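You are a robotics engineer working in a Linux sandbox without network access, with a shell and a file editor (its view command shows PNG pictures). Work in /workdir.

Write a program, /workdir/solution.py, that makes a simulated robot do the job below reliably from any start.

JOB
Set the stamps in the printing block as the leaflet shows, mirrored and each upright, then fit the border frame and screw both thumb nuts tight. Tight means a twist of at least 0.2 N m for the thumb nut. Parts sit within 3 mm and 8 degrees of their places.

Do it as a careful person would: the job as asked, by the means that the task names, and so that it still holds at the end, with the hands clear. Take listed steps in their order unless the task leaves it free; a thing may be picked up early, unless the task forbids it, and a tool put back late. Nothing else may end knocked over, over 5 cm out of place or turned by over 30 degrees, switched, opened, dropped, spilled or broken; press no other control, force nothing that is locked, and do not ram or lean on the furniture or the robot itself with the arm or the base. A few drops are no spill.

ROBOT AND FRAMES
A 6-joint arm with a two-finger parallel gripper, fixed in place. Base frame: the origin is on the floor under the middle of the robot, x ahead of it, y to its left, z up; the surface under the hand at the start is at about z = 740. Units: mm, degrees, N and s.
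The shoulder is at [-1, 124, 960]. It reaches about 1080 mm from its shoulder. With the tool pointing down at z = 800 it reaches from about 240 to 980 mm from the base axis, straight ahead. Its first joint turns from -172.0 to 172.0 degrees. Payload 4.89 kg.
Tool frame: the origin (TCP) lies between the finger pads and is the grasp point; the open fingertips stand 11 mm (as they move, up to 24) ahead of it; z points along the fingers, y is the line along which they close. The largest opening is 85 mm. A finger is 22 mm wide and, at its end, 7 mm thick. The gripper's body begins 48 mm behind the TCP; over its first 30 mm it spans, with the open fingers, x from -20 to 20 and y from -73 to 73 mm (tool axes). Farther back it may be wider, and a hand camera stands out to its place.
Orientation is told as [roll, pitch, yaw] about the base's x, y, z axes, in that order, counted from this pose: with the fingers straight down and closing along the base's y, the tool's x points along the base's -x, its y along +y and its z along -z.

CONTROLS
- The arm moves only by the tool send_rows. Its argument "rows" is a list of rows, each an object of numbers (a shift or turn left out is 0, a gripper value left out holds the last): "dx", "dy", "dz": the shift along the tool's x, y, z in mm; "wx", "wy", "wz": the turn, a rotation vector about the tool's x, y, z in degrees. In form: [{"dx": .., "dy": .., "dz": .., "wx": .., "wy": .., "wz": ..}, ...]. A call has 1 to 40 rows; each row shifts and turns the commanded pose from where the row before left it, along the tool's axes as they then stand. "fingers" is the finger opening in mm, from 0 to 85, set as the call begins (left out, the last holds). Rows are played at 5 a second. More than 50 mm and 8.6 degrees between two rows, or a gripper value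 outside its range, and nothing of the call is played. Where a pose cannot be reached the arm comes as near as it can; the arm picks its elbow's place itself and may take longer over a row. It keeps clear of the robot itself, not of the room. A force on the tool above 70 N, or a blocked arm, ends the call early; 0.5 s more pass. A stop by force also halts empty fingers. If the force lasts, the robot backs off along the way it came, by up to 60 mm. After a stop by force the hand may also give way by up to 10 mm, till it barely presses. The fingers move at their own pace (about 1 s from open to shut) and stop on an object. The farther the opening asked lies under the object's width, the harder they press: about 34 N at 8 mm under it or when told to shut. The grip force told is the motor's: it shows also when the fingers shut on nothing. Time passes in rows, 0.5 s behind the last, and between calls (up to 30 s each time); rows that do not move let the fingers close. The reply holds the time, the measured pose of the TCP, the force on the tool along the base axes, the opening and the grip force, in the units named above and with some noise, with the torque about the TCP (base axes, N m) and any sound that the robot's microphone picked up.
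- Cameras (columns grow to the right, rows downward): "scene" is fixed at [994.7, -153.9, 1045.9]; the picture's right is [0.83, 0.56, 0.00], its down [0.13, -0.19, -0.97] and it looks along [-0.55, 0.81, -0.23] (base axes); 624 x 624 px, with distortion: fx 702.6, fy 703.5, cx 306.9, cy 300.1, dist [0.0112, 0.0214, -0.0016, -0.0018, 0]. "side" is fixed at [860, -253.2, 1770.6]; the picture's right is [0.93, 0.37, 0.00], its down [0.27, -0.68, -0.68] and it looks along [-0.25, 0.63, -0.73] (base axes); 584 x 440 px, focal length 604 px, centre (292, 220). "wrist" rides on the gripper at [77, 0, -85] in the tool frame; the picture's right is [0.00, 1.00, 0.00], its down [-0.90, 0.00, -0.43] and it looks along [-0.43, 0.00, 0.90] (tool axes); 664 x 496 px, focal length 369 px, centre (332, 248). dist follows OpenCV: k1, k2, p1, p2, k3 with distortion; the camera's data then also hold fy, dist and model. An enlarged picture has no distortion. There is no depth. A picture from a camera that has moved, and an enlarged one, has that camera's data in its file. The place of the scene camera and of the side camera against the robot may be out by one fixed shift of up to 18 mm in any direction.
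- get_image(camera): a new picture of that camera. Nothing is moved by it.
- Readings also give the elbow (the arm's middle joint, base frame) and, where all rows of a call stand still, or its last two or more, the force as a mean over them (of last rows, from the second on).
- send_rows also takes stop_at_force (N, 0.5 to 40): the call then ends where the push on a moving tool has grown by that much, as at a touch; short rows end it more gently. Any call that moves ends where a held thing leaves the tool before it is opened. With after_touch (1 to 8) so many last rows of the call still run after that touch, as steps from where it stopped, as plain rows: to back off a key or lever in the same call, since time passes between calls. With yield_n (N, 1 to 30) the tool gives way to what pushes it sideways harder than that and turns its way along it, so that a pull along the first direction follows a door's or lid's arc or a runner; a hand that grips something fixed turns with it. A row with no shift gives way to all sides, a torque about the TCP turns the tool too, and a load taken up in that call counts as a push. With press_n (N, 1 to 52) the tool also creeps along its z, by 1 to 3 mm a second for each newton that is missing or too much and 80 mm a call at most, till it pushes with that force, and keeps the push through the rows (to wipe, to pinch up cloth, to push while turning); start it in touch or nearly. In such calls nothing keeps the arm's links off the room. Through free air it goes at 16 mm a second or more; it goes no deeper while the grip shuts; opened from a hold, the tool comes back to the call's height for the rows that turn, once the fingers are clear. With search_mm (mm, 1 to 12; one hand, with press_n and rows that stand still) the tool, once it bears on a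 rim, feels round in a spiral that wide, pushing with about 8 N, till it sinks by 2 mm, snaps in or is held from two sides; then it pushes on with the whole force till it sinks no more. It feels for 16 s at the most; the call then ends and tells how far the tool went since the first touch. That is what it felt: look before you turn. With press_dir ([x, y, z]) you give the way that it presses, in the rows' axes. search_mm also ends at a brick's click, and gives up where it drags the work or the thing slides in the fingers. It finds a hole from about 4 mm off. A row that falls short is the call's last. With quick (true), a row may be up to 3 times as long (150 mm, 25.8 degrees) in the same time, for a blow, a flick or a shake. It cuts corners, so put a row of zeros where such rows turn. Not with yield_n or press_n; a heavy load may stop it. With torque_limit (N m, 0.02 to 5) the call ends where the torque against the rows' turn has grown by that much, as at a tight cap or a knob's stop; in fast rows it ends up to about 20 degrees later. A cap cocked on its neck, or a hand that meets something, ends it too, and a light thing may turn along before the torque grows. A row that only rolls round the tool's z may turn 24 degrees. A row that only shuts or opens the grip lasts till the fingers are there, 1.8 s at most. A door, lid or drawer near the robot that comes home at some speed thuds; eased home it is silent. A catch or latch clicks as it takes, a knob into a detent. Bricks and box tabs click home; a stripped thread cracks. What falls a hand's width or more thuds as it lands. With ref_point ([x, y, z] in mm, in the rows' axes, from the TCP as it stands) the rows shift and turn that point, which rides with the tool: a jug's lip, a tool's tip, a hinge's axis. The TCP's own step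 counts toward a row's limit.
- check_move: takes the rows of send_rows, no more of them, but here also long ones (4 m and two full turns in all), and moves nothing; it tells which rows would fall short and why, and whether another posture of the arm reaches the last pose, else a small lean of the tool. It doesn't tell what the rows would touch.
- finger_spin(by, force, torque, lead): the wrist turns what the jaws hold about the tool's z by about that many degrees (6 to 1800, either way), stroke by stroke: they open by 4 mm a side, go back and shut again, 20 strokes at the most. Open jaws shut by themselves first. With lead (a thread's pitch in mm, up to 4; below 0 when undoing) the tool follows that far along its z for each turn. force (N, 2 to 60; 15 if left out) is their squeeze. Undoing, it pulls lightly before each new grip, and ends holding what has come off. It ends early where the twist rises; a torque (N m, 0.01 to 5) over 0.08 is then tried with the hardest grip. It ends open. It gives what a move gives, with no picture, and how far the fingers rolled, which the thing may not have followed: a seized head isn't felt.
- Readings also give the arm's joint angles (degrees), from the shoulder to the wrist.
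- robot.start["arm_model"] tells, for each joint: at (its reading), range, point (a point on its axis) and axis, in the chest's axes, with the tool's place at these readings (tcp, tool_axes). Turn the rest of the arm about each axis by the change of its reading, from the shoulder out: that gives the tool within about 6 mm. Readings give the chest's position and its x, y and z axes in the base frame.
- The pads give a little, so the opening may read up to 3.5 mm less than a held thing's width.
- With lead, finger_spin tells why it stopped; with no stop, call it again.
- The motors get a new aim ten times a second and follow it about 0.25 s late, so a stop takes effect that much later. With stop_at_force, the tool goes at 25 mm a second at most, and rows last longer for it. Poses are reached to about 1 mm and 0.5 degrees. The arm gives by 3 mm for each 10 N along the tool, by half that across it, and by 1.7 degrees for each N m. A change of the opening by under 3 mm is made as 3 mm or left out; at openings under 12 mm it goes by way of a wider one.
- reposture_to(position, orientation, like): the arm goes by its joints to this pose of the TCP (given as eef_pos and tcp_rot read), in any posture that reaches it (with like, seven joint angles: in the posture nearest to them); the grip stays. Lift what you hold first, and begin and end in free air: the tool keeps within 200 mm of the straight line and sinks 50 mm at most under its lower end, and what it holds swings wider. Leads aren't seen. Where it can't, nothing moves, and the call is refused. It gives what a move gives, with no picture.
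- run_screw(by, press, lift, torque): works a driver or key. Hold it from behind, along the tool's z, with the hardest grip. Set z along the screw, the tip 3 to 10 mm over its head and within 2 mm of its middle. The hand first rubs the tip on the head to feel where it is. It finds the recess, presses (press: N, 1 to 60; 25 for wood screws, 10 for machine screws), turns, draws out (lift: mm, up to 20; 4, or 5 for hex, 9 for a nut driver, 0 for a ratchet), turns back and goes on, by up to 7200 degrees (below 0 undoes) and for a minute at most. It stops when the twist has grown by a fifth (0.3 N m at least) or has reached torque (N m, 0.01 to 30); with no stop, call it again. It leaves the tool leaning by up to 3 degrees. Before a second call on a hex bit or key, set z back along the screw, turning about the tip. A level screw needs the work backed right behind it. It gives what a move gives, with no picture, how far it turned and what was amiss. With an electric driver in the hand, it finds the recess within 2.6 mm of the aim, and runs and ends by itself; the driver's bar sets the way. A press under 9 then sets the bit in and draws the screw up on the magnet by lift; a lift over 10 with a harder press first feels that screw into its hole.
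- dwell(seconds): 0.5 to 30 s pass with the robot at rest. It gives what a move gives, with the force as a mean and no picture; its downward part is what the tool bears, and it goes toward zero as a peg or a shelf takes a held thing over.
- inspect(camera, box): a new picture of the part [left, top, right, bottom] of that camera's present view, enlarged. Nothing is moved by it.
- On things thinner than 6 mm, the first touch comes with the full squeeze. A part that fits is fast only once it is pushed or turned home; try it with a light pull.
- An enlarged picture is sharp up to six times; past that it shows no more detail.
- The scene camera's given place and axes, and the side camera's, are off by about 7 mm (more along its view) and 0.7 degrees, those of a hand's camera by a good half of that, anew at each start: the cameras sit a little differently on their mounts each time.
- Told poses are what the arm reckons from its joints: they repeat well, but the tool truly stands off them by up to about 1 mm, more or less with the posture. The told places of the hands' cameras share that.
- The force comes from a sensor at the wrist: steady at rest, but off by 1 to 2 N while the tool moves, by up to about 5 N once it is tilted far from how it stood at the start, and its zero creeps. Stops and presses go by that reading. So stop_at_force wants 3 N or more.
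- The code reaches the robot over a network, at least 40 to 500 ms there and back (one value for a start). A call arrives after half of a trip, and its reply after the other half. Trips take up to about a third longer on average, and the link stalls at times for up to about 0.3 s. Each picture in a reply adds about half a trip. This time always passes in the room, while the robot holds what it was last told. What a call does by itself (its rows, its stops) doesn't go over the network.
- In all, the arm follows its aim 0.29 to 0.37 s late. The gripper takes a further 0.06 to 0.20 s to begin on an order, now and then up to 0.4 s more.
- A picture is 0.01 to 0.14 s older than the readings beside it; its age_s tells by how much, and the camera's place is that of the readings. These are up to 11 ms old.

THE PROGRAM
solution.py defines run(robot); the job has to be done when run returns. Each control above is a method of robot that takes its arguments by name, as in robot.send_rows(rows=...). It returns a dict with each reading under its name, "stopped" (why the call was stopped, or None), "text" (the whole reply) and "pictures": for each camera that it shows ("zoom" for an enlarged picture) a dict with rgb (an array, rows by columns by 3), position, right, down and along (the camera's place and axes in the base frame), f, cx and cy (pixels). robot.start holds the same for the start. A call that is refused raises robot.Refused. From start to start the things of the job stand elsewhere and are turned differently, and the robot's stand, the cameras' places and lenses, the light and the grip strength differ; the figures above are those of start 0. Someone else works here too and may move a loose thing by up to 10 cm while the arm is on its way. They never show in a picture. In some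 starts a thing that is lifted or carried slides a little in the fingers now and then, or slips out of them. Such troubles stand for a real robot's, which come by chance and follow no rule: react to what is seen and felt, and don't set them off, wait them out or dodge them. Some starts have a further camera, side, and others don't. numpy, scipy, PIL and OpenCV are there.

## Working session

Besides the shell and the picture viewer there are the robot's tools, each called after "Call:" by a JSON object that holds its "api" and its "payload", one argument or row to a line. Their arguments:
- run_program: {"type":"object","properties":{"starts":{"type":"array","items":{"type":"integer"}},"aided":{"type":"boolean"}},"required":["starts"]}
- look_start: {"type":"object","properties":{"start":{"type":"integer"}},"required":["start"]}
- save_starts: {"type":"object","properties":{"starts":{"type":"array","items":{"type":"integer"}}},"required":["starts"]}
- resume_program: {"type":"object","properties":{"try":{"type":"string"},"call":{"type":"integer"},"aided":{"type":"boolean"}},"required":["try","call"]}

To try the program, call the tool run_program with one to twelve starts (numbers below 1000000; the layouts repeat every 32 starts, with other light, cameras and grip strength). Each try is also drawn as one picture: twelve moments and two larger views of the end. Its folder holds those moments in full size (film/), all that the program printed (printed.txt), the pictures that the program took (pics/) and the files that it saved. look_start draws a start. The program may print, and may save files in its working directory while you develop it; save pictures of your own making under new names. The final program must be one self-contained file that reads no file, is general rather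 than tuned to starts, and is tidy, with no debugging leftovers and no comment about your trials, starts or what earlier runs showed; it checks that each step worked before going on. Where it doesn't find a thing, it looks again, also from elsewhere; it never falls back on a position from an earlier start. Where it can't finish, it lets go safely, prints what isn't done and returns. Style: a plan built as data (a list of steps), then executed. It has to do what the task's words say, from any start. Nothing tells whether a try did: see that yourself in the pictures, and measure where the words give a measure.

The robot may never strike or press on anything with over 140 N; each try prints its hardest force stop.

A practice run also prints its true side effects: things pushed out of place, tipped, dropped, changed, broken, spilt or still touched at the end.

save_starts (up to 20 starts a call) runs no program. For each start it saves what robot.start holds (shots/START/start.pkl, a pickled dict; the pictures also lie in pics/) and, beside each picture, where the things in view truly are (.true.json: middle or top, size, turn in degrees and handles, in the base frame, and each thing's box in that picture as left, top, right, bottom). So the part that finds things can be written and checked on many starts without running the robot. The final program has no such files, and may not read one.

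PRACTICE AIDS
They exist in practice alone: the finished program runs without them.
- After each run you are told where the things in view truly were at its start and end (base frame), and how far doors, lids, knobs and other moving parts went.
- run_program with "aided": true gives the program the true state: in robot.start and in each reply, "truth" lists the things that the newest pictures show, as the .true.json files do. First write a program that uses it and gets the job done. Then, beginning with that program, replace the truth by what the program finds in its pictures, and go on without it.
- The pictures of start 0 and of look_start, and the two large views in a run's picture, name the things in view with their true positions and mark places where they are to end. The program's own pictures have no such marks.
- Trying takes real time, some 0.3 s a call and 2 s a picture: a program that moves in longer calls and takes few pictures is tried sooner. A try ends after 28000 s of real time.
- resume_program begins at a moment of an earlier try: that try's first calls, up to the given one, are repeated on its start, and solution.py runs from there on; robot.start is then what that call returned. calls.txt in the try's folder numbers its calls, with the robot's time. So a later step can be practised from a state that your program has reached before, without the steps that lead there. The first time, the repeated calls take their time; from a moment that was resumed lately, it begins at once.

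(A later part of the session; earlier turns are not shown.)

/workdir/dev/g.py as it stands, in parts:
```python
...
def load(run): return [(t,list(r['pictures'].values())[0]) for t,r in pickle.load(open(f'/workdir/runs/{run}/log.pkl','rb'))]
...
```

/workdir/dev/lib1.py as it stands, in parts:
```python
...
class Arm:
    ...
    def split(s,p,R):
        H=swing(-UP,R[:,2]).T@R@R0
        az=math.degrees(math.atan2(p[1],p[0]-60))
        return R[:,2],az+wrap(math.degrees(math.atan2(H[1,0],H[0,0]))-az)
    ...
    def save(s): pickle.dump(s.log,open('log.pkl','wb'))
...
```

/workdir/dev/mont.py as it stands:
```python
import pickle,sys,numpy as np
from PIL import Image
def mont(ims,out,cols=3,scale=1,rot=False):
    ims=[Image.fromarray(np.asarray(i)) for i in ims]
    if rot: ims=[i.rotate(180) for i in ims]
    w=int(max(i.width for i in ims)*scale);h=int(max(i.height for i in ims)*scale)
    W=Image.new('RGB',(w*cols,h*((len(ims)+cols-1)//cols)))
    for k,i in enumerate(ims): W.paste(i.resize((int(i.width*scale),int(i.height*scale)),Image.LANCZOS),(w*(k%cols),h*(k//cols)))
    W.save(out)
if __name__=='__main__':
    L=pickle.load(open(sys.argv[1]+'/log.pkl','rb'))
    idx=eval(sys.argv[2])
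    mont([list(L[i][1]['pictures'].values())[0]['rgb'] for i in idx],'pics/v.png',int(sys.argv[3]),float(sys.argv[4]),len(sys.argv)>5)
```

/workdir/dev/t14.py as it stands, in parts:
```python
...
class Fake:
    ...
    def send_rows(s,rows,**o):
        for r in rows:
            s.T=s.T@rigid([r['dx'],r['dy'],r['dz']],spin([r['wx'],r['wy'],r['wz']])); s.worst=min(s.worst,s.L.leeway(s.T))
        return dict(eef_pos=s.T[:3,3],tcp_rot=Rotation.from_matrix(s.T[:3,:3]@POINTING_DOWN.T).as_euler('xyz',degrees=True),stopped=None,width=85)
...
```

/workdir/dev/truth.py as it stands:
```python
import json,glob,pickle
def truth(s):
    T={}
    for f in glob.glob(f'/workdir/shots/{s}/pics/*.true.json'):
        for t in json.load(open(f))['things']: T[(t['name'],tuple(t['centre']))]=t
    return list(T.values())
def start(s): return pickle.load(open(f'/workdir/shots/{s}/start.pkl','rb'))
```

View /workdir/pics/v.png

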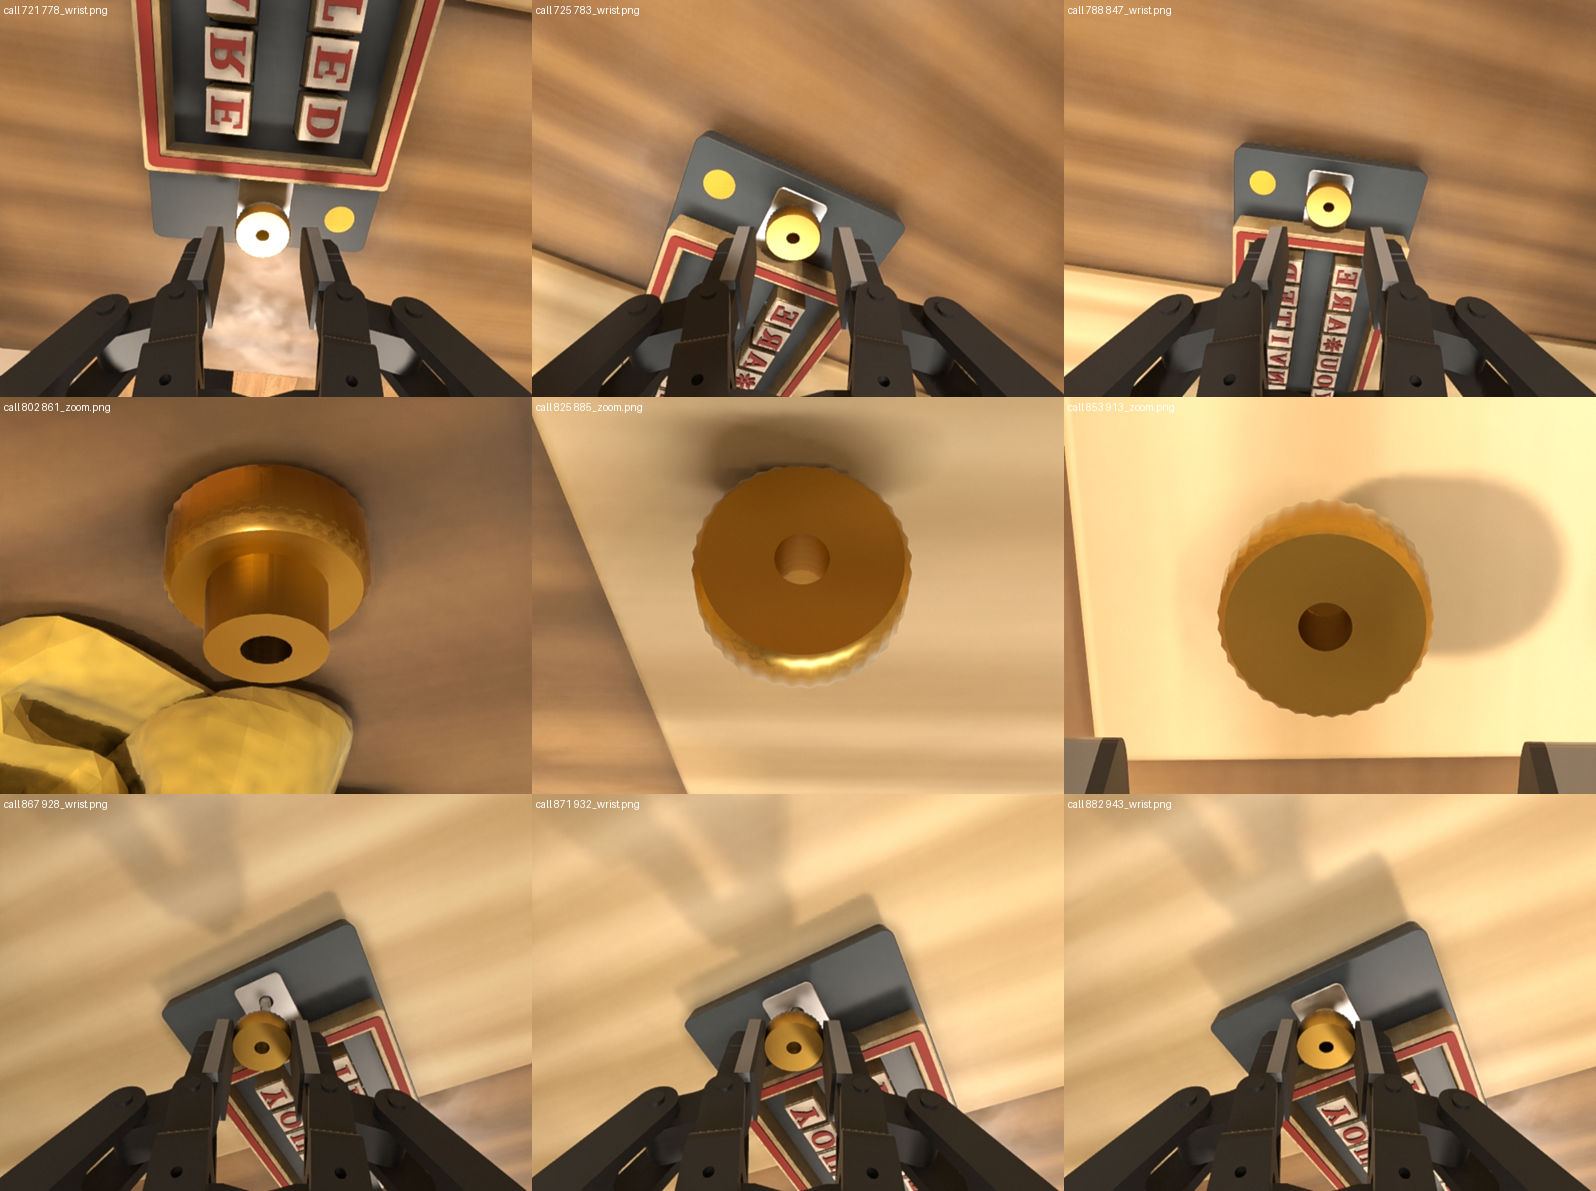

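```bash
cd /workdir; cat > dev/pm.py <<'E'
from PIL import Image, ImageDraw
import glob,json
def pm(run):
    d='/workdir/runs/'+run; calls=[l.split() for l in open(d+'/calls.txt')]
    pc=[int(c[0]) for c in calls if len(c)>3 and c[3] in('get_image','inspect')]
    fs=sorted([f for f in glob.glob(d+'/pics/*.png') if not f.split('/')[-1].startswith('000_')],key=lambda f:int(f.split('/')[-1].split('_')[0]))
    n=min(len(pc),len(fs)); return dict(zip(pc[-n:],fs[-n:]))
def show(items,cols=3,W=532,H=397):
    out=Image.new('RGB',(W*cols,H*((len(items)+cols-1)//cols)))
    for i,(run,c) in enumerate(items):
        f=pm(run)[c]; im=Image.open(f).convert('RGB').resize((W,H)); ImageDraw.Draw(im).text((4,4),f'{run} call {c}',fill='white'); out.paste(im,(i%cols*W,i//cols*H))
        j=json.load(open(f[:-3]+'json')); print(run,c,f.split('/')[-1],j.get('position'))
    out.save('/workdir/pics/v.png')
E
awk '$2>1450 && $2<1800' runs/025_start39/calls.txt | awk '{k=$4; if(k!=p){printf "\n%s %s %s", $1,$2,k; n=0} else printf " [%s]",$2; p=k}' | grep -v "^[0-9]* [0-9.]* inspect" | cut -c1-200 | head -70; sed -n '/    def feel/,/^    def [a-z_]*(/p' solution.py; sed -n '/    def insert/,/    def set_stamp/p' solution.py; sed -n '/    def recover/,/^$/p' solution.py; sed -n '/    def back_off/,/^$/p' solution.py; sed -n '/    def follow/,/^$/p' solution.py;  sed -n '/    def send/,/^$/p' solution.py; sed -n '/    def release/,/^$/p' solution.py
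```

```text
769 1451.4 send_rows
771 1454.5 send_rows
773 1459.2 send_rows
775 1461.1 send_rows [1462.5] [1467.4] [1468.8] [1470.8] [1472.4] [1474.5] [1483.5] [1486.8]
785 1487.5 get_image
786 1489.1 send_rows [1490.5] [1491.8] [1493.2] [1495.3]
791 1495.7 get_image
792 1497.3 send_rows [1498.7] [1500.1] [1501.4] [1503.5] [1511.9] [1514.0] [1522.4] [1524.2] [1525.8]
803 1526.5 get_image
804 1528.1 send_rows [1530.3]
806 1530.7 get_image
807 1532.2 send_rows [1533.6] [1535.0] [1536.9] [1545.3] [1547.5] [1555.9] [1557.7] [1559.2]
817 1560.0 get_image
818 1561.6 send_rows [1562.9] [1564.2] [1565.6] [1567.8]
823 1568.0 get_image
824 1569.6 send_rows [1571.0] [1572.3] [1573.7] [1575.4] [1577.1]
831 1577.9 get_image
832 1579.5 send_rows [1580.8] [1582.2] [1583.5] [1585.7]
837 1586.0 get_image
838 1587.6 send_rows [1589.6] [1598.0] [1600.1] [1608.5] [1610.3] [1612.4] [1621.5] [1623.9] [1627.3] [1629.3] [1631.1] [1633.7] [1640.8]
854 1643.9 send_rows
857 1647.4 send_rows
860 1650.4 send_rows
863 1653.5 send_rows
866 1656.6 send_rows
869 1659.9 send_rows
872 1663.0 send_rows
875 1666.2 send_rows
878 1669.3 send_rows
881 1672.3 send_rows
884 1675.4 send_rows
887 1678.5 send_rows
890 1681.7 send_rows
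893 1685.3 send_rows
896 1690.9 send_rows
898 1693.3 send_rows
900 1695.7 send_rows
902 1696.5 get_image
903 1700.0 send_rows
905 1702.6 send_rows
907 1705.3 send_rows
909 1713.3 send_rows
911 1715.8 send_rows
913 1718.2 send_rows
915 1721.2 send_rows
917 1723.7 send_rows
919 1726.0 send_rows
921 1729.3 send_rows
923 1731.2 send_rows [1732.6] [1733.9] [1735.3] [1740.3] [1741.6] [1742.9] [1744.9] [1746.6] [1748.8] [1756.3]
935 1757.0 get_image
936 1758.7 send_rows [1760.1] [1762.2]
939 1762.5 get_image
940 1764.0 send_rows [1765.4] [1766.8] [1768.8] [1777.1] [1778.7] [1780.5]
947 1780.8 get_image
948 1782.4 send_rows
    def feel(self, by, step=1.2, force=4.0):
        """Moves slowly by this shift. Tells whether the hand touched something on the way."""
        return not self.follow(self.line(self.aim, shifted(self.aim, by), step), stop_at_force=force)

    def back_off(self, by):
    def insert(self, seat):
        """Lowers the held part into its seat."""
        arm, block, fit = self.arm, self.bench.block, FITS[self.held.kind]
        near = fit.entry + 3
        arm.travel(self.tool_over(seat, fit.clear))
        for x, y in NUDGES:
            self.look_at_hold()
            self.line_up(seat, fit.clear)
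            if not arm.feel(block.axis * (near - fit.clear), step=2.5):
                self.line_up(shifted(seat, (x, y, 0)), near)
                start = arm.pose[:3, 3]
                if not arm.feel(block.axis * -7, force=fit.push):
                    arm.feel(block.axis * (6 - near), force=3.5)
                self.check_grip()
                gap = near + (arm.pose[:3, 3] - start) @ block.axis
                if gap < fit.slack:
                    return
            arm.back_off(block.axis * ((self.tool_over(seat, fit.clear) - arm.pose)[:3, 3] @ block.axis))
        raise Trouble(f"the {self.held.kind} doesn't go into its place")

    def confirm(self, part, step, seat, views):
        """Counts the part as fitted if the views, a wide one first, show it at its seat."""
        bench = self.bench
        part.pose, part.seat = bench.block.pose @ seat, seat
        if not (bench.refit_block(views, part) and bench.sits_right(part, views[1:])):
            raise Trouble(f"the {part.kind} doesn't sit in its place")
        part.step = step
        bench.remember(part)

    # ---- the steps

    def find_work(self, step):
        self.bench.get_bearings()
        self.bench.calibrate()
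        self.bench.take_stock()

    def set_stamp(self, step):
    def recover(self):
        """Puts back whatever is still in the hand, and gets the hand clear."""
        arm, part = self.arm, self.held
        if self.still_holds():
            with contextlib.suppress(Trouble):
                arm.back_off(UP * 30)
                self.lower(self.origin)
        if part:
            self.release(GRIP_WIDTH[part.kind] + 8, UP * HOVER)
        elif arm.shortfall(arm.pose, arm.opening) > 0:
            arm.back_off(UP * HOVER)

    def back_off(self, by):
        """Moves out into free air by this shift."""
        start = shifted(self.aim, unit(by) * min(12.0, np.linalg.norm(by) / 2))
        self.follow(self.line(self.aim, start, 3) + self.line(start, shifted(self.aim, by), 10))
        self.aim = self.pose

    def follow(self, poses, **options):
        """Sends the hand through these poses, a row each. Tells whether it got to the end."""
        for first in range(0, len(poses), 40):
            rows = []
            for pose in poses[first:first + 40]:
                step = inverse(self.aim) @ pose
                values = np.r_[step[:3, 3], spin_of(step[:3, :3])].tolist()
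                rows.append(dict(zip(("dx", "dy", "dz", "wx", "wy", "wz"), values)))
                self.aim = pose
            self.reading = self.robot.send_rows(rows=rows, **options)
            distance, angle = apart(self.pose, self.aim)
            if self.reading["stopped"] or distance > 6 or angle > 3:
                self.aim = self.pose
                return False
        return True

    def release(self, opening, way):
        self.arm.grip(opening)
        self.held, self.arm.load = None, np.zeros((0, 3))
        self.arm.back_off(way)
```

```bash
cd /workdir/dev; python3 - <<'E'
from pm import *
show([('025_start39',c) for c in (791,803,806,817,823,831,837,935,939)])
E
cp ../pics/v.png ../pics/v1.png; python3 - <<'E'
from pm import *
M=pm('025_start42'); print([c for c in M if 880<c<1020])
show([('025_start42',c) for c in (881,888,889,891,892,938)])
E
grep -n "^FITS" -B3 -A6 ../solution.py; sed -n '/    def check_grip/,/^$/p;/    def still_holds/,/^$/p;/    def look_at_hold/,/^$/p;/    def line_up/,/^$/p;/    def lower/,/^$/p' ../solution.py
```

```text
025_start39 791 850_wrist.png [612.9, 299.2, 897.1]
025_start39 803 862_wrist.png [615.7, 296.5, 911.0]
025_start39 806 865_wrist.png [612.2, 298.8, 897.3]
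025_start39 817 877_wrist.png [616.4, 296.7, 910.8]
025_start39 823 883_wrist.png [612.5, 298.9, 897.6]
025_start39 831 891_wrist.png [614.1, 298.0, 911.7]
025_start39 837 897_wrist.png [612.9, 295.5, 898.3]
025_start39 935 997_wrist.png [612.8, 295.4, 909.0]
025_start39 939 1001_wrist.png [611.4, 297.1, 897.3]
[881, 882, 888, 889, 891, 892, 894, 895, 897, 898, 900, 901, 903, 904, 906, 907, 909, 910, 912, 913, 915, 916, 918, 919, 921, 922, 924, 925, 927, 928, 930, 931, 933, 935, 937, 938, 940, 941, 943, 944, 946, 947, 949, 950, 952, 953, 955, 956, 958, 959, 961, 962, 964, 965, 967, 968, 970, 971, 973, 974, 976, 977, 979, 980, 982, 983, 985, 987, 989, 990, 992, 994, 996, 998, 1000, 1002, 1004, 1008, 1013, 1018]
025_start42 881 942_zoom.png [627.4, 492.3, 910.4]
025_start42 888 949_zoom.png [520.8, 153.6, 1067.7]
025_start42 889 950_zoom.png [520.7, 153.6, 1067.7]
025_start42 891 952_zoom.png [627.2, 258.8, 1067.0]
025_start42 892 953_zoom.png [627.2, 258.7, 1067.1]
025_start42 938 1000_wrist.png [522.5, 292.4, 973.6]
1593-# Gaps above its seat at which a part is clear of all on the block, begins to go in, and counts as in;
1594-# and the force that it may be pushed in with.
1595-Fit = collections.namedtuple("Fit", "clear entry slack push")
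1596:FITS = {"stamp": Fit(STAMP_TOP - STAMP_FOOT + 11, POCKET_DEPTH, 3, 9), "frame": Fit(28, STUD_HEIGHT, 3, 3.5),
1597-        "nut": Fit(25, STUD_HEIGHT - TAB_THICK, STUD_HEIGHT - TAB_THICK + 1.5, 3.5)}
1598-NUDGES = ((0, 0), (0, 0), (1.1, 0), (-1.1, 0), (0, 1.1), (0, -1.1))
1599-NUT_OPENING, NUT_STROKE, NUT_STEP = 2 * NUT_KNURL + 8, 50.0, 2.5
1600-
1601-
1602-class Worker:
    def still_holds(self):
        return self.held is not None and self.arm.opening > GRIP_WIDTH[self.held.kind] - 3.5

    def check_grip(self):
        if not self.still_holds():
            raise Trouble(f"the {self.held.kind} slipped out of the fingers")

    def look_at_hold(self):
        """Measures how the part lies in the fingers, where it may have slid."""
        self.check_grip()
        arm, part, others = self.arm, self.held, self.bench.things
        view = arm.close_up(placed(arm.pose, self.hold[:3, 3]), part.shape.radius + 8)
        axes, expected = view.tool[:3, :3], view.tool @ self.hold
        pose, share = refine(part.shape, expected, [view], (3, 2, 1.5, 1, 1), (3, 0.5, 1, 1, 5, 1), others, axes)
        if share < 0.7:
            guesses = [twisted(shifted(expected, -UP * slide), np.array([x, 0, 0, 0, pitch, 0]), axes)
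                       for slide in range(0, 13, 3) for x in (-3, 0, 3) for pitch in (-14, 0, 14)]
            fits = [refine(part.shape, guess, [view], (3, 2, 1.5, 1, 1), (3, 0.5, 2, 1, 8, 1), others, axes)
                    for guess in guesses]
            pose, share = best_of([(pose, share + 0.1), *fits])
        if share < 0.45:
            raise Trouble(f"the {part.kind} doesn't lie in the fingers as it should")
        self.hold = inverse(view.tool) @ pose

    def lower(self, goal):
        """Brings the tool down on a pose till what it holds touches. Returns by how much it fell short."""
        self.arm.travel(shifted(goal, UP * 35))
        if not self.arm.feel(UP * -29, step=2.5):
            self.arm.feel(UP * -11)
        self.check_grip()
        return self.arm.pose[2, 3] - goal[2, 3]

    def line_up(self, seat, gap):
        """Looks at the block, and brings the held part exactly over its seat."""
        view = self.arm.view()
        if not self.bench.refit_block([view], replace(self.held, pose=view.tool @ self.hold)):
            raise Trouble("the block is no longer where it was")
        goal = self.arm.as_read(self.tool_over(seat, gap), view)
        if angle_between(goal[:3, 2], -self.bench.block.axis) > 7:
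            raise Trouble(f"the {self.held.kind} has slid in the fingers")
        self.arm.settle(goal)
```

View /workdir/pics/v1.png

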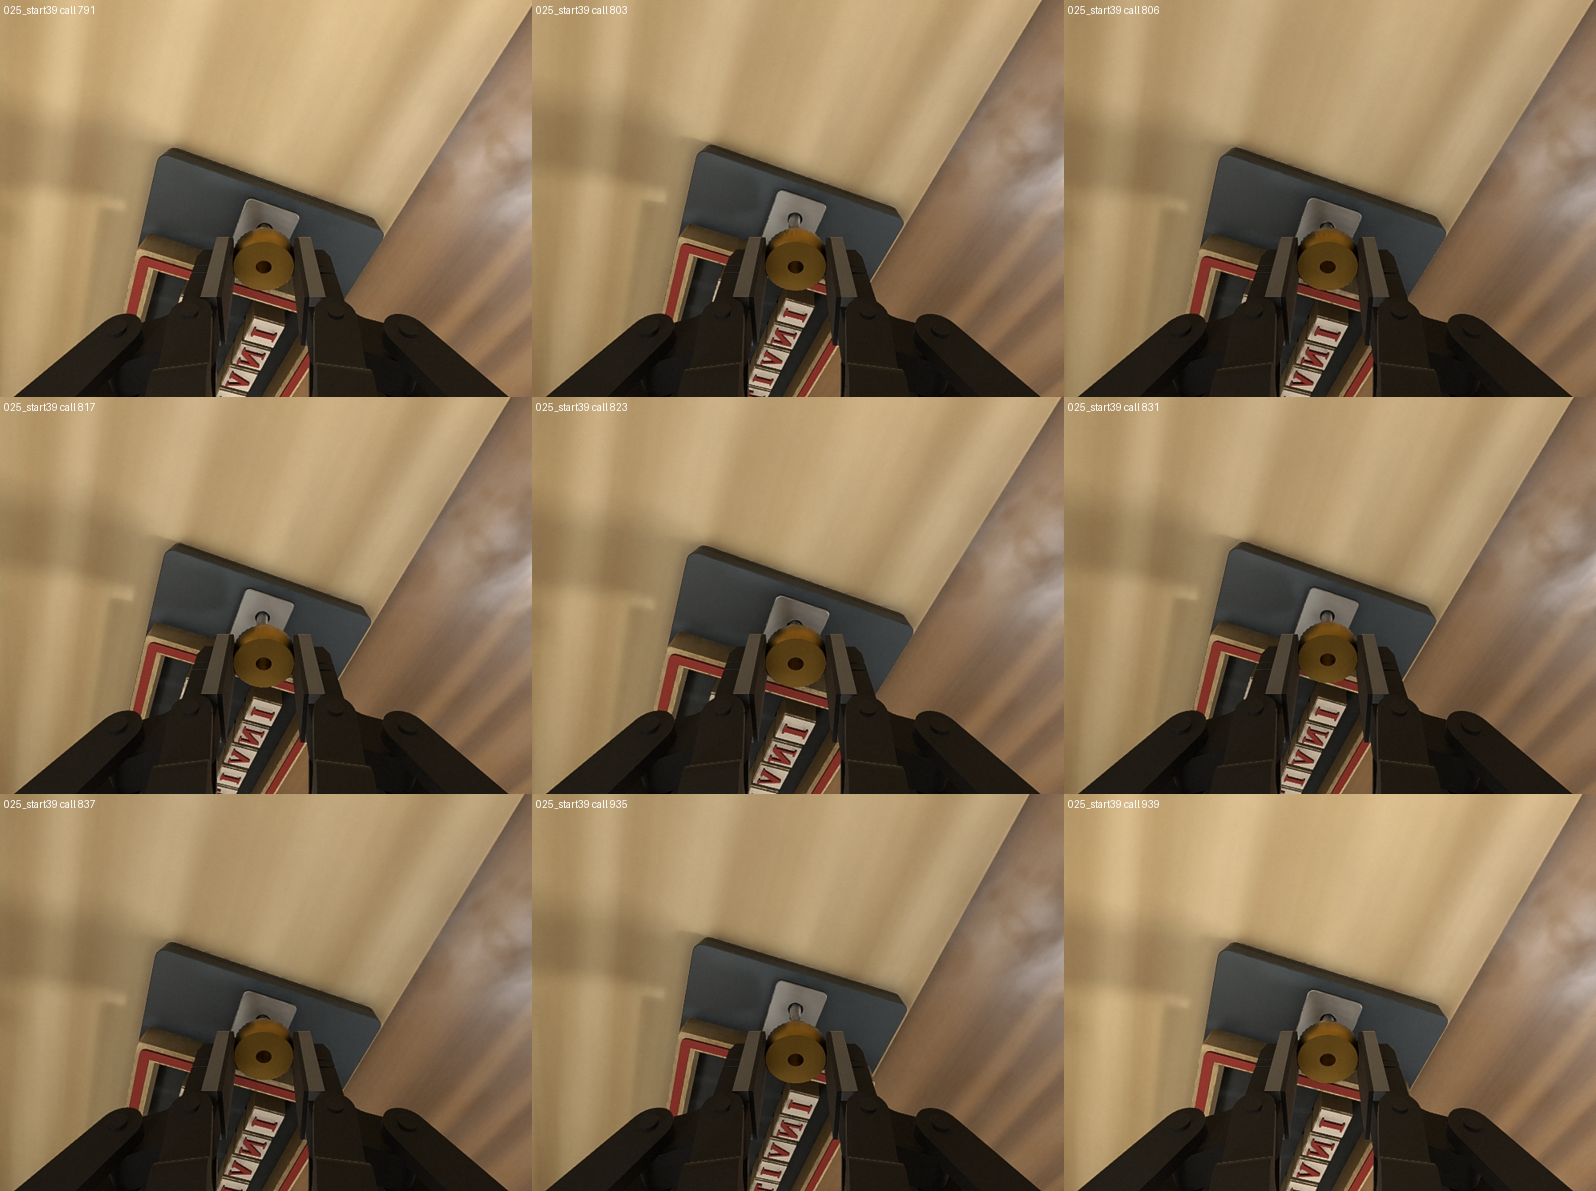

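View /workdir/pics/v.png

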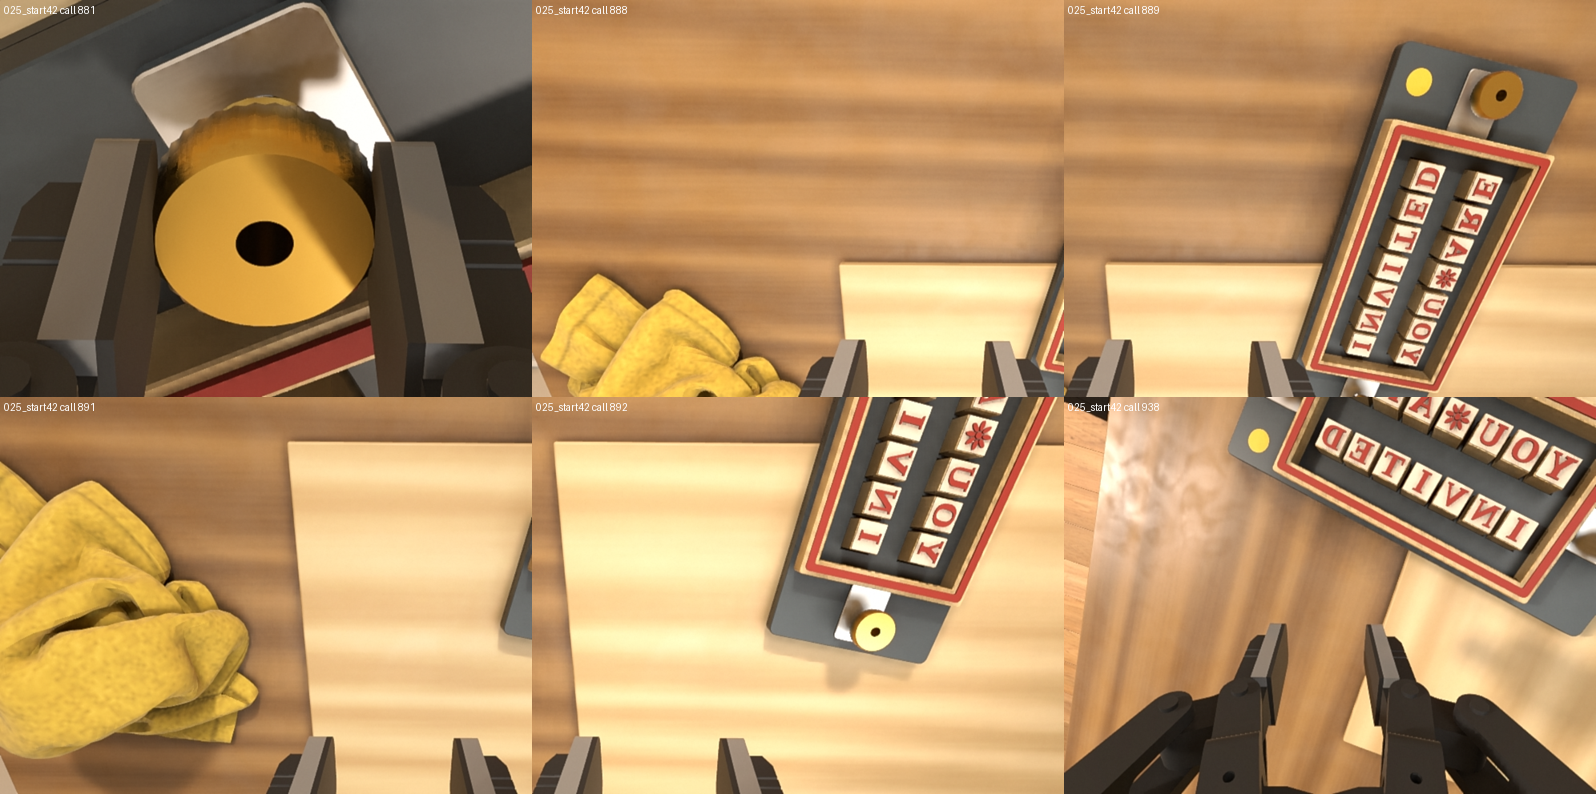

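```bash
cd /workdir; sed -n '872,882p' runs/025_start42/calls.txt; sed -n '792,803p' runs/025_start39/calls.txt; cat dev/ed.py dev/build.py dev/final.py dev/resume.py; grep -n "def start_thread" -A22 src/*.py | cut -c1-170; grep -n '"force"' solution.py; ls runs/023_start7
```

```text
872 1753.2 s send_rows
873 1754.6 s send_rows
874 1756.0 s send_rows
875 1758.1 s send_rows
876 1767.2 s send_rows
877 1769.4 s send_rows
878 1778.5 s send_rows
879 1780.3 s send_rows
880 1782.8 s send_rows
881 1783.3 s inspect
882 1783.8 s get_image
792 1497.3 s send_rows
793 1498.7 s send_rows
794 1500.1 s send_rows
795 1501.4 s send_rows
796 1503.5 s send_rows
797 1511.9 s send_rows
798 1514.0 s send_rows
799 1522.4 s send_rows
800 1524.2 s send_rows
801 1525.8 s send_rows
802 1526.1 s inspect
803 1526.5 s get_image
def sub(f,a,b,n=1):
    f='/workdir/src/'+[x for x in __import__('os').listdir('/workdir/src') if x.startswith(f)][0]
    s=open(f).read(); assert s.count(a)>=1,(f,a); open(f,'w').write(s.replace(a,b,n))
def between(f,a,b,new):
    f='/workdir/src/'+[x for x in __import__('os').listdir('/workdir/src') if x.startswith(f)][0]
    s=open(f).read(); i=s.index(a); j=s.index(b,i) if b else len(s); open(f,'w').write(s[:i]+new+s[j:])
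import sys; sys.path.insert(0,'/workdir/dev')
from dv import source
s=source()
for f in sys.argv[1:]: s+='\n'+open(f'/workdir/dev/{f}').read()
open('/workdir/solution.py','w').write(s.rstrip()+'\n')
import sys,re,ast,collections; sys.path.insert(0,'/workdir/dev')
import glob,os
s=''.join(open(f).read() for f in sorted(glob.glob('/workdir/src/p*.py'))).replace('#GLYPHS#',open('/workdir/src/glyphs.txt').read().strip())
s='\n'.join(l for l in s.split('\n') if '#DEV' not in l)
s=re.sub(r'(\n    [^\n]*)\n\n# -----',r'\1\n\n\n# -----',s)
s=re.sub(r'\n{4,}','\n\n\n',s).rstrip()+'\n'
open('/workdir/solution.py','w').write(s)
tree=ast.parse(s); uses=collections.Counter()
for n in ast.walk(tree):
    if isinstance(n,ast.Name) and isinstance(n.ctx,ast.Load): uses[n.id]+=1
    if isinstance(n,ast.Attribute) and isinstance(n.ctx,ast.Load): uses[n.attr]+=1
import builtins
defined=set(dir(builtins))
for n in ast.walk(tree):
    names=[]
    if isinstance(n,(ast.FunctionDef,ast.ClassDef)): names=[n.name]
    if isinstance(n,ast.Name) and isinstance(n.ctx,ast.Store): names=[n.id]
    if isinstance(n,ast.Attribute) and isinstance(n.ctx,ast.Store): names=[n.attr]
    if isinstance(n,ast.alias): names=[n.asname or n.name]
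    if isinstance(n,ast.arg): names=[n.arg]
    if isinstance(n,ast.ExceptHandler) and n.name: names=[n.name]
    for x in names:
        defined.add(x)
        if not uses[x] and x not in('_','run','__init__'): print('unused',x,getattr(n,'lineno',''))
for n in ast.walk(tree):
    if isinstance(n,ast.Name) and n.id not in defined: print('undefined',n.id,n.lineno)
    if isinstance(n,ast.FunctionDef):
        st={m.id for m in ast.walk(n) if isinstance(m,ast.Name) and isinstance(m.ctx,ast.Store)}|{a.arg for a in n.args.args}
        ld={m.id for m in ast.walk(n) if isinstance(m,ast.Name) and isinstance(m.ctx,ast.Load)}
        if st-ld-{'_','self'}: print('unused local',n.name,st-ld-{'_','self'})
for i,l in enumerate(s.split('\n')):
    if len(l)>120: print('long',i+1,len(l),l)
exec(compile(s,'solution.py','exec'),{'__name__':'dv'} if False else sys.modules.setdefault('solution',type(sys)('solution')).__dict__)
print(len(s.split('\n')),'lines')
# usage: resume.py RUN CALL -> solution.py that goes on from the state saved at that call (or the last before)
from dv import *
import base64,zlib
def states(run):
    o=open(f'/workdir/runs/{run}/states.pkl','rb'); L=[]
    while True:
        try: L.append(pickle.load(o))
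        except EOFError: return L
if __name__=='__main__':
    run,call=sys.argv[1],int(sys.argv[2]); k=[s for s in states(run) if s['call']<=call][-1]; print('state of call',k['call'])
    s0=start(int(run.split('start')[1])%32)
    k['start']={x:s0[x] for x in('arm_model','chest position')}
    extra='''
import pickle,zlib,base64
_K=pickle.loads(zlib.decompress(base64.b64decode(%r)))
_init=Arm.__init__
def _arm_init(s,robot):
    class R:
        start={**_K['start'],**{k:v for k,v in robot.start.items() if k not in _K['start']},'pictures':{'wrist':{'f':_K['focal'],'rgb':np.zeros((496,664,3))}}}
    _init(s,R); s.robot=robot; s.linkage.__dict__.update(_K['linkage'])
Arm.__init__=_arm_init
def _restore(w,plan):
    b=w.bench; w.arm.lens.error=_K['lens']; b.grey=_K['grey']; w.arm.room=b.room=Room(_K['board']); b.scans=1
    b.room.cloth=np.unpackbits(_K['cloth'])[:680*680].reshape(680,680).repeat(2,0).repeat(2,1)>0
    b.cloth_in=lambda v:b.room.cloth
    for kind,pose,letter,i,*seat in _K['things']:
        t=Thing(kind,{'block':BLOCK,'frame':FRAME,'nut':NUT}.get(kind) or STAMPS[letter],pose,letter,False,plan[i] if i else None)
        if kind=='block': b.block=t; continue
        if i: t.seat=min(seatings(t,plan[i].seat),key=lambda s:apart(b.block.pose@s,pose)[1])
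        if kind=='frame': b.frame=t
        else: b.parts.append(t)
    b.room.furnish(b.things); w.finished.add(plan[0])
    if b.frame and b.frame.step: w.finished.add(plan[15])
TRIES_PER_STEP=%d
'''%(base64.b64encode(zlib.compress(pickle.dumps(k))).decode(),int(sys.argv[3]) if len(sys.argv)>3 else 2)
    open('/workdir/solution.py','w').write(source()+extra)
src/p7_work.py:271:    def start_thread(self, seat):
src/p7_work.py-272-        """Sets the nut on its stud and lets go of it only after a first turn, once it resists a light pull."""
src/p7_work.py-273-        arm, block = self.arm, self.bench.block
src/p7_work.py-274-        for _ in range(3):
src/p7_work.py-275-            self.insert(seat)
src/p7_work.py-276-            turn = min(320, 160 - arm.linkage.roll(arm.pose))
src/p7_work.py-277-            self.turn_nut(turn, 8, THREAD_PITCH, self.hold[:3, 3])
src/p7_work.py-278-            note("started", turn, arm.reading["stopped"], arm.reading["force"], arm.opening)  #DEV
src/p7_work.py-279-            caught = arm.feel(block.axis * 3.5, step=0.6, force=3)
src/p7_work.py-280-            self.check_grip()
src/p7_work.py-281-            if caught:
src/p7_work.py-282-                note("caught", arm.reading["force"])  #DEV
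src/p7_work.py-283-                arm.grip(NUT_OPENING)
src/p7_work.py-284-                self.held, arm.load = None, np.zeros((0, 3))
src/p7_work.py-285-                return
src/p7_work.py-286-            note("not caught", arm.reading["force"])  #DEV
src/p7_work.py-287-            self.turn_nut(-turn, 8, THREAD_PITCH, self.hold[:3, 3])
src/p7_work.py-288-            arm.back_off(block.axis * 15)
src/p7_work.py-289-        raise Trouble("the nut doesn't catch the thread")
src/p7_work.py-290-
src/p7_work.py-291-    def centre_on_stud(self, seat, height, rotation=None):
src/p7_work.py-292-        """Brings the open fingers round the nut, with their tips at this height above the block."""
src/p7_work.py-293-        arm, block = self.arm, self.bench.block
calls.txt
film
film.png
log.txt
pics
printed.txt
solution.py
states.pkl
```

```bash
cd /workdir; cat > solution.py <<'E'
import numpy as np
def run(robot):
    def weigh(tag):
        r = robot.send_rows(rows=[{}]*4)
        print(tag, 'z %.2f' % r['eef_pos'][2], np.round(r['force'], 2), np.round(r['moment'], 3), r['width'])
    print(robot.start['text'])
    weigh('after turn')
    for i in range(7):
        robot.send_rows(rows=[{'dz': -1.0}])
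        weigh('up %d' % (i + 1))
    for i in range(5):
        robot.send_rows(rows=[{'dz': 1.0}])
        weigh('up %d' % (6 - i))
    robot.send_rows(rows=[{}], fingers=35)
    weigh('open')
    weigh('open')
E
```

```text
(no output)
```

Call:
{"api": "resume_program", "payload": {
  "try": "025_start42",
  "call": 876
}}

```text
start 42: the program ran to its end; ended at 1811 s after 28 calls; force stops 0; side effects: none; picture: runs/026_start42/film.png
truly, at the start (base frame, mm): printing block middle [478.0, 383.0, 759.0], turned 48.0 degrees; letter y stamp middle [824.0, 363.0, 761.0], turned 33.0 degrees; letter o stamp middle [297.0, 583.0, 761.0], turned 63.0 degrees; letter u stamp middle [794.0, 308.0, 753.0], turned 152.0 degrees; flower stamp middle [351.0, 816.0, 761.0], turned 69.0 degrees; letter a stamp middle [504.0, 767.0, 761.0], turned -97.0 degrees; letter r stamp middle [652.0, 342.0, 761.0], turned 94.0 degrees; letter e stamp middle [691.0, 482.0, 761.0], turned -102.0 degrees; letter i stamp middle [736.0, 305.0, 761.0], turned 134.0 degrees; letter n stamp middle [707.0, 385.0, 761.0], turned -59.0 degrees; letter v stamp middle [428.0, 790.0, 761.0], turned 7.0 degrees; letter i stamp middle [323.0, 609.0, 761.0], turned 91.0 degrees; letter t stamp middle [264.0, 637.0, 761.0], turned 80.0 degrees; letter e stamp middle [218.0, 649.0, 761.0], turned -173.0 degrees; letter d stamp middle [691.0, 325.0, 761.0], turned 33.0 degrees; border frame middle [567.0, 595.0, 756.0], turned -45.0 degrees
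truly, at the end (base frame, mm): printing block middle [478.0, 383.0, 759.0], turned 48.0 degrees; letter y stamp middle [506.0, 445.0, 766.0], turned 48.0 degrees; letter o stamp middle [492.0, 428.0, 766.0], turned -132.0 degrees; letter u stamp middle [478.0, 412.0, 765.0], turned 48.0 degrees; flower stamp middle [463.0, 396.0, 765.0], turned -132.0 degrees; letter a stamp middle [449.0, 380.0, 764.0], turned 48.0 degrees; letter r stamp middle [433.0, 364.0, 764.0], turned 48.0 degrees; letter e stamp middle [420.0, 348.0, 764.0], turned 48.0 degrees; letter i stamp middle [537.0, 417.0, 766.0], turned -132.0 degrees; letter n stamp middle [522.0, 401.0, 766.0], turned 48.0 degrees; letter v stamp middle [507.0, 385.0, 765.0], turned 48.0 degrees; letter i stamp middle [493.0, 369.0, 765.0], turned -132.0 degrees; letter t stamp middle [478.0, 353.0, 764.0], turned 48.0 degrees; letter e stamp middle [464.0, 337.0, 764.0], turned 48.0 degrees; letter d stamp middle [449.0, 321.0, 764.0], turned 48.0 degrees; border frame middle [478.0, 383.0, 769.0], turned -132.0 degrees
time_s: 1767.2
eef_pos: [557.1, 469.5, 806.1]
tcp_rot: [-0.6, 2.6, -119.5]
force: [-0.1, -2.5, -3.4]
moment: [0.24, -0.1, 0.03]
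width: 25.9
grip_force: 41.3
joint angles: [31.4, 37.7, 0.0, 92.3, 132.0, 88.2, 150.9]
elbow: [278.0, 142.0, 1296.2]
joints allow a turn about the tool's z of: [20.0, -320.0]
chest position: [0.2, -0.1, 959.8]
chest axes: [[1.0, 0.0, 0.0], [0.0, 1.0, 0.0], [0.0, 0.0, 1.0]]
after turn z 806.30 [ 0.2 -2.4 -2.9] [ 0.22 -0.09 -0.02] 25.9
up 1 z 806.50 [ 0.  -2.6 -3.1] [ 0.23 -0.11  0.03] 25.9
up 2 z 807.60 [-0.9 -3.5 -3.6] [ 0.22 -0.09  0.02] 25.9
up 3 z 808.70 [-0.5 -3.6 -3.6] [ 0.22 -0.03  0.02] 25.9
up 4 z 809.20 [-0.4 -5.7 -3.7] [0.21 0.11 0.03] 25.9
up 5 z 809.60 [ 0.2 -3.  -5.9] [0.25 0.05 0.01] 25.9
up 6 z 809.60 [ 0.2 -4.9 -8.2] [0.23 0.06 0.01] 25.9
up 7 z 809.90 [  0.4  -3.  -12.3] [0.21 0.07 0.  ] 25.9
up 6 z 809.80 [  0.6  -2.5 -10.1] [ 0.2   0.08 -0.01] 25.9
up 5 z 809.70 [ 0.8 -2.3 -6.5] [ 0.19  0.09 -0.02] 25.9
up 4 z 809.70 [ 0.9 -2.2 -3.6] [ 0.22  0.09 -0.02] 25.9
up 3 z 809.10 [ 0.5 -4.6 -2.2] [ 0.17  0.16 -0.04] 25.9
up 2 z 808.80 [ 1.3 -1.6 -0.9] [ 0.18  0.14 -0.03] 25.9
open z 808.80 [ 1.  -2.1 -0.1] [0.3  0.13 0.  ] 35.1
open z 808.80 [ 0.9 -2.1 -0.2] [ 0.29  0.12 -0.01] 35.1
```

```bash
cd /workdir; cp solution.py dev/probe_pull.py; cp dev/final_v2.py solution.py
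```

```text
(no output)
```

```bash
cd /workdir; grep -h " started\| caught\|^started\|^caught\|not caught" runs/*/log.txt | cut -c1-150 | tail -70; sed -n '/    def travel/,/^$/p;/    def settle/,/^$/p;/    def line(/,/^$/p;/    def grip/,/^$/p' solution.py; cat dev/dv.py | head -40
```

```text
1508s #886 started 299.25 None [0.1, -0.2, -3.3] 26.10
1509s #887 caught [-0.4, -0.2, -0.5]
1459s #838 started 278.67 None [0.7, -1.1, -2.7] 25.80
1461s #839 caught [-0.2, 0.7, -1.2]
1752s #913 started 297.61 None [-0.4, 1.9, -4.0] 27.00
1753s #914 caught [-0.3, 1.4, -1.4]
1010s #629 started 271.39 None [0.1, -0.5, -3.4] 26.40
1011s #630 caught [-0.1, -0.8, -0.3]
1396s #764 started 318.71 None [-0.6, 0.9, -1.5] 26.40
1398s #765 caught [-0.3, 0.2, -1.1]
1140s #655 started 275.89 None [2.2, 2.7, -4.6] 25.90
1141s #656 caught [0.6, -0.6, -3.4]
1418s #734 started 320 None [1.6, -0.4, -3.9] 25.90
1420s #735 caught [0.7, -0.5, -1.9]
1362s #869 started 291.30 None [-1.0, -0.7, -2.5] 26.90
1364s #870 caught [-1.6, -0.3, -0.4]
1616s #941 started 261.73 None [-0.7, 0.1, -2.7] 26.90
1618s #942 caught [-1.4, -0.4, -0.7]
1410s #767 started 270.33 None [-0.6, 0.1, -3.4] 26.00
1412s #768 caught [-0.7, -0.5, -1.2]
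1711s #850 started 286.59 None [-2.4, 2.5, -2.6] 26.70
1713s #851 caught [-1.0, 0.3, -0.7]
1185s #797 started 309.00 None [0.6, 0.7, -6.4] 26.90
1187s #798 caught [0.6, -2.0, -3.4]
1440s #871 started 308.56 None [-0.5, 3.1, -4.0] 26.90
1442s #872 caught [0.6, -0.2, -1.2]
1455s #989 started 320 None [3.0, 1.7, -5.0] 26.40
1456s #990 caught [0.5, -0.1, -2.1]
1688s #1055 started 279.80 None [0.5, -0.4, -3.1] 26.90
1690s #1056 caught [-0.2, -0.6, -1.1]
1212s #805 started 315.22 None [-0.6, -1.0, -3.3] 26.40
1214s #806 caught [-0.5, -1.8, -1.5]
1454s #870 started 310.77 None [-0.6, -0.6, -1.5] 26.80
1455s #871 caught [-0.5, -1.4, -1.3]
1300s #871 started 260.91 None [-0.1, 1.2, -2.2] 25.90
1301s #872 caught [-0.2, 0.9, -0.4]
1556s #947 started 289.25 None [0.3, 1.6, 0.5] 25.90
1558s #948 not caught [0.1, 1.4, 0.0]
1587s #962 started 288.31 None [-1.0, 7.4, -4.3] 25.90
1588s #963 caught [-1.6, 5.1, -0.4]
1186s #748 started 304.52 None [0.0, 1.0, -3.3] 26.00
1188s #749 caught [-0.2, 0.5, -1.7]
1426s #813 started 293.35 None [-0.3, 0.8, -4.3] 26.00
1428s #814 caught [-0.5, 0.5, -0.3]
1218s #769 started 320 None [-1.6, -0.3, -3.2] 26.00
1220s #770 caught [-1.6, -0.4, -1.2]
1468s #836 started 302.36 None [-3.1, 3.7, -3.2] 26.00
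1469s #837 caught [-2.1, 0.8, -0.2]
1372s #838 started 259.60 None [2.6, -3.8, -2.7] 25.90
1373s #839 caught [0.1, -1.4, -0.6]
1764s #970 started 281.04 None [0.0, -0.8, -0.7] 26.50
1766s #971 not caught [-0.6, -0.7, -1.6]
1798s #985 started 281.54 None [-0.2, -1.3, -0.2] 26.50
1800s #986 not caught [0.3, -0.6, -1.2]
1830s #999 started 281.05 None [-0.3, -1.0, -0.3] 26.50
1832s #1000 not caught [-0.4, -0.9, -1.1]
1994s #1099 started 270.88 None [-0.3, -1.4, -3.8] 26.80
1996s #1100 caught [-1.2, -2.3, -1.4]
1017s #694 started 275.08 None [0.5, -1.2, -4.4] 26.50
1019s #695 caught [0.1, -1.8, -2.1]
1270s #770 started 296.18 None [-0.7, -1.6, -5.0] 26.50
1272s #771 caught [-0.8, -1.8, -2.6]
1221s #31 started 308.06 None [-0.6, -1.6, -3.3] 26.40
1223s #32 caught [-1.0, -1.7, -1.1]
1506s #140 started 312.14 None [-2.3, -0.5, -0.8] 26.00
1507s #141 caught [-1.2, -1.9, -1.0]
1009s #27 started 272.52 None [0.5, -2.0, -4.4] 26.50
1010s #28 caught [0.2, -2.0, -1.9]
1567s #332 started 309.44 None [-1.6, 1.8, -4.9] 26.00
1569s #333 caught [-0.9, -0.9, -2.3]
    def line(self, start, end, step):
        """Poses along a straight line, with the last joint kept within its range."""
        rolls = [self.linkage.roll(pose) for pose in (start, end)]
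        distance, tilt = apart(start, end)[0], angle_between(start[:3, 2], end[:3, 2])
        sweep = wrap(bearing(end[:3, 3] - self.linkage.base) - bearing(start[:3, 3] - self.linkage.base))
        count = max(1, math.ceil(distance / step), math.ceil(math.hypot(rolls[1] - rolls[0] - sweep, tilt) / 7))
        while True:
            poses = [self.linkage.pose(start[:3, 3] * (1 - t) + end[:3, 3] * t,
                                       unit(start[:3, 2] * (1 - t) + end[:3, 2] * t),
                                       rolls[0] * (1 - t) + rolls[1] * t) for t in np.linspace(0, 1, count + 1)]
            if all(apart(a, b)[1] < 8.4 for a, b in zip(poses, poses[1:])):
                return poses[1:]
            count += 1 + count // 8

    def travel(self, goal, fingers=None):
        options = {} if fingers is None else {"fingers": float(fingers)}
        if not self.follow(self.route(goal, max(self.opening, fingers or 0)) + [goal], **options):
            if not self.reading["stopped"]:
                self.linkage.wariness += 15
            raise Trouble(f"the hand stopped on its way ({self.reading['stopped'] or 'out of reach'})")

    def settle(self, goal):
        """A short move that ends within half a millimetre of the goal, as a rule."""
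        self.follow(self.line(self.aim, goal, 10) + [goal])
        for _ in range(3):
            distance, angle = apart(self.pose, goal)
            if distance < 0.55 and angle < 0.5:
                break
            error = goal[:3, 3] - self.pose[:3, 3], spin_of(goal[:3, :3] @ self.pose[:3, :3].T) * (angle >= 0.5)
            self.follow([twisted(self.aim, 0.8 * np.concatenate(error))] * 2)
        self.aim = goal

    def grip(self, opening):
        self.follow([self.aim] * 3, fingers=float(opening))

import sys,glob,json,pickle,time,os
sys.path.insert(0,'/workdir/dev')
from PIL import Image
from mont import mont
from truth import truth,start
def source(upto=9):
    s=''.join(open(f).read() for f in sorted(glob.glob('/workdir/src/p*.py')) if int(os.path.basename(f)[1])<=upto)
    g=open('/workdir/src/glyphs.txt').read().strip() if os.path.exists('/workdir/src/glyphs.txt') else 'GLYPHS = {}'
    return s.replace('#GLYPHS#',g)
open('/tmp/_sol.py','w').write(source())
exec(compile(source(),'/tmp/_sol.py','exec'))
np.set_printoptions(precision=2,suppress=True,linewidth=170)
SURV=[1,3,4,7,9,10,13,14,19,24,29,31]
def rawpic(f):
    p=json.load(open(f[:-3]+'json'));p={k:np.array(v) if isinstance(v,list) else v for k,v in p.items()};p['rgb']=np.array(Image.open(f).convert('RGB'));return p
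def loadpics(run):
    d=f'/workdir/runs/{run}';tags=json.load(open(d+'/tags.json'))
    fs=[f for f in sorted(glob.glob(d+'/pics/*.png')) if not f.split('/')[-1].startswith('000_')]
    return [(t,rawpic(f)) for t,f in zip(tags,fs)]
def loadlog(run): return [(t,list(r['pictures'].values())[0],r['arm']) for t,r in pickle.load(open(f'/workdir/runs/{run}/log.pkl','rb'))]
def newlens(c=np.zeros(6)):
    l=Lens(); l.error=twisted(np.eye(4),np.array(c,float)); return l
def tw(T): return np.r_[T[:3,3],spin_of(T[:3,:3])]
def rgb_of(c): return np.clip(np.exp(c)-16,0,255).astype(np.uint8)
def overlay(view,items,centre=None,half=None,out=400,hand=False,others=()):
    I=rgb_of(view.colour*COLOUR_UNIT); M=np.array([[1.,0,0],[0,1,0]]); size=tuple(view.size)
    if centre is not None:
        c=view.project(centre); k=out/2/(half*view.focal/np.linalg.norm(view.eye-centre)); M=np.array([[-k,0,out/2+k*c[0]],[0,-k,out/2+k*c[1]]]); size=(out,out)
    I=cv2.warpAffine(I,M,size,flags=cv2.INTER_CUBIC)
    f=lambda X:view.project(X)@M[:,:2].T+M[:,2]
    for shape,pose in items:
        e=visible_edges(shape,pose,view.eye); X=placed(pose,e['at'])
        if len(X):
          for q in f(X[view.shows(X,others)]): cv2.circle(I,(int(q[0]*16),int(q[1]*16)),16,(0,255,255),-1,cv2.LINE_AA,4)
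    if hand:
        for s in view.hand.solids:
            C=placed(view.tool,s.corners)
            if placed(inverse(view.pose),C)[:,2].min()>5: cv2.polylines(I,[cv2.convexHull(f(C).astype(np.int32))],True,(255,0,255),1)
    return I
```

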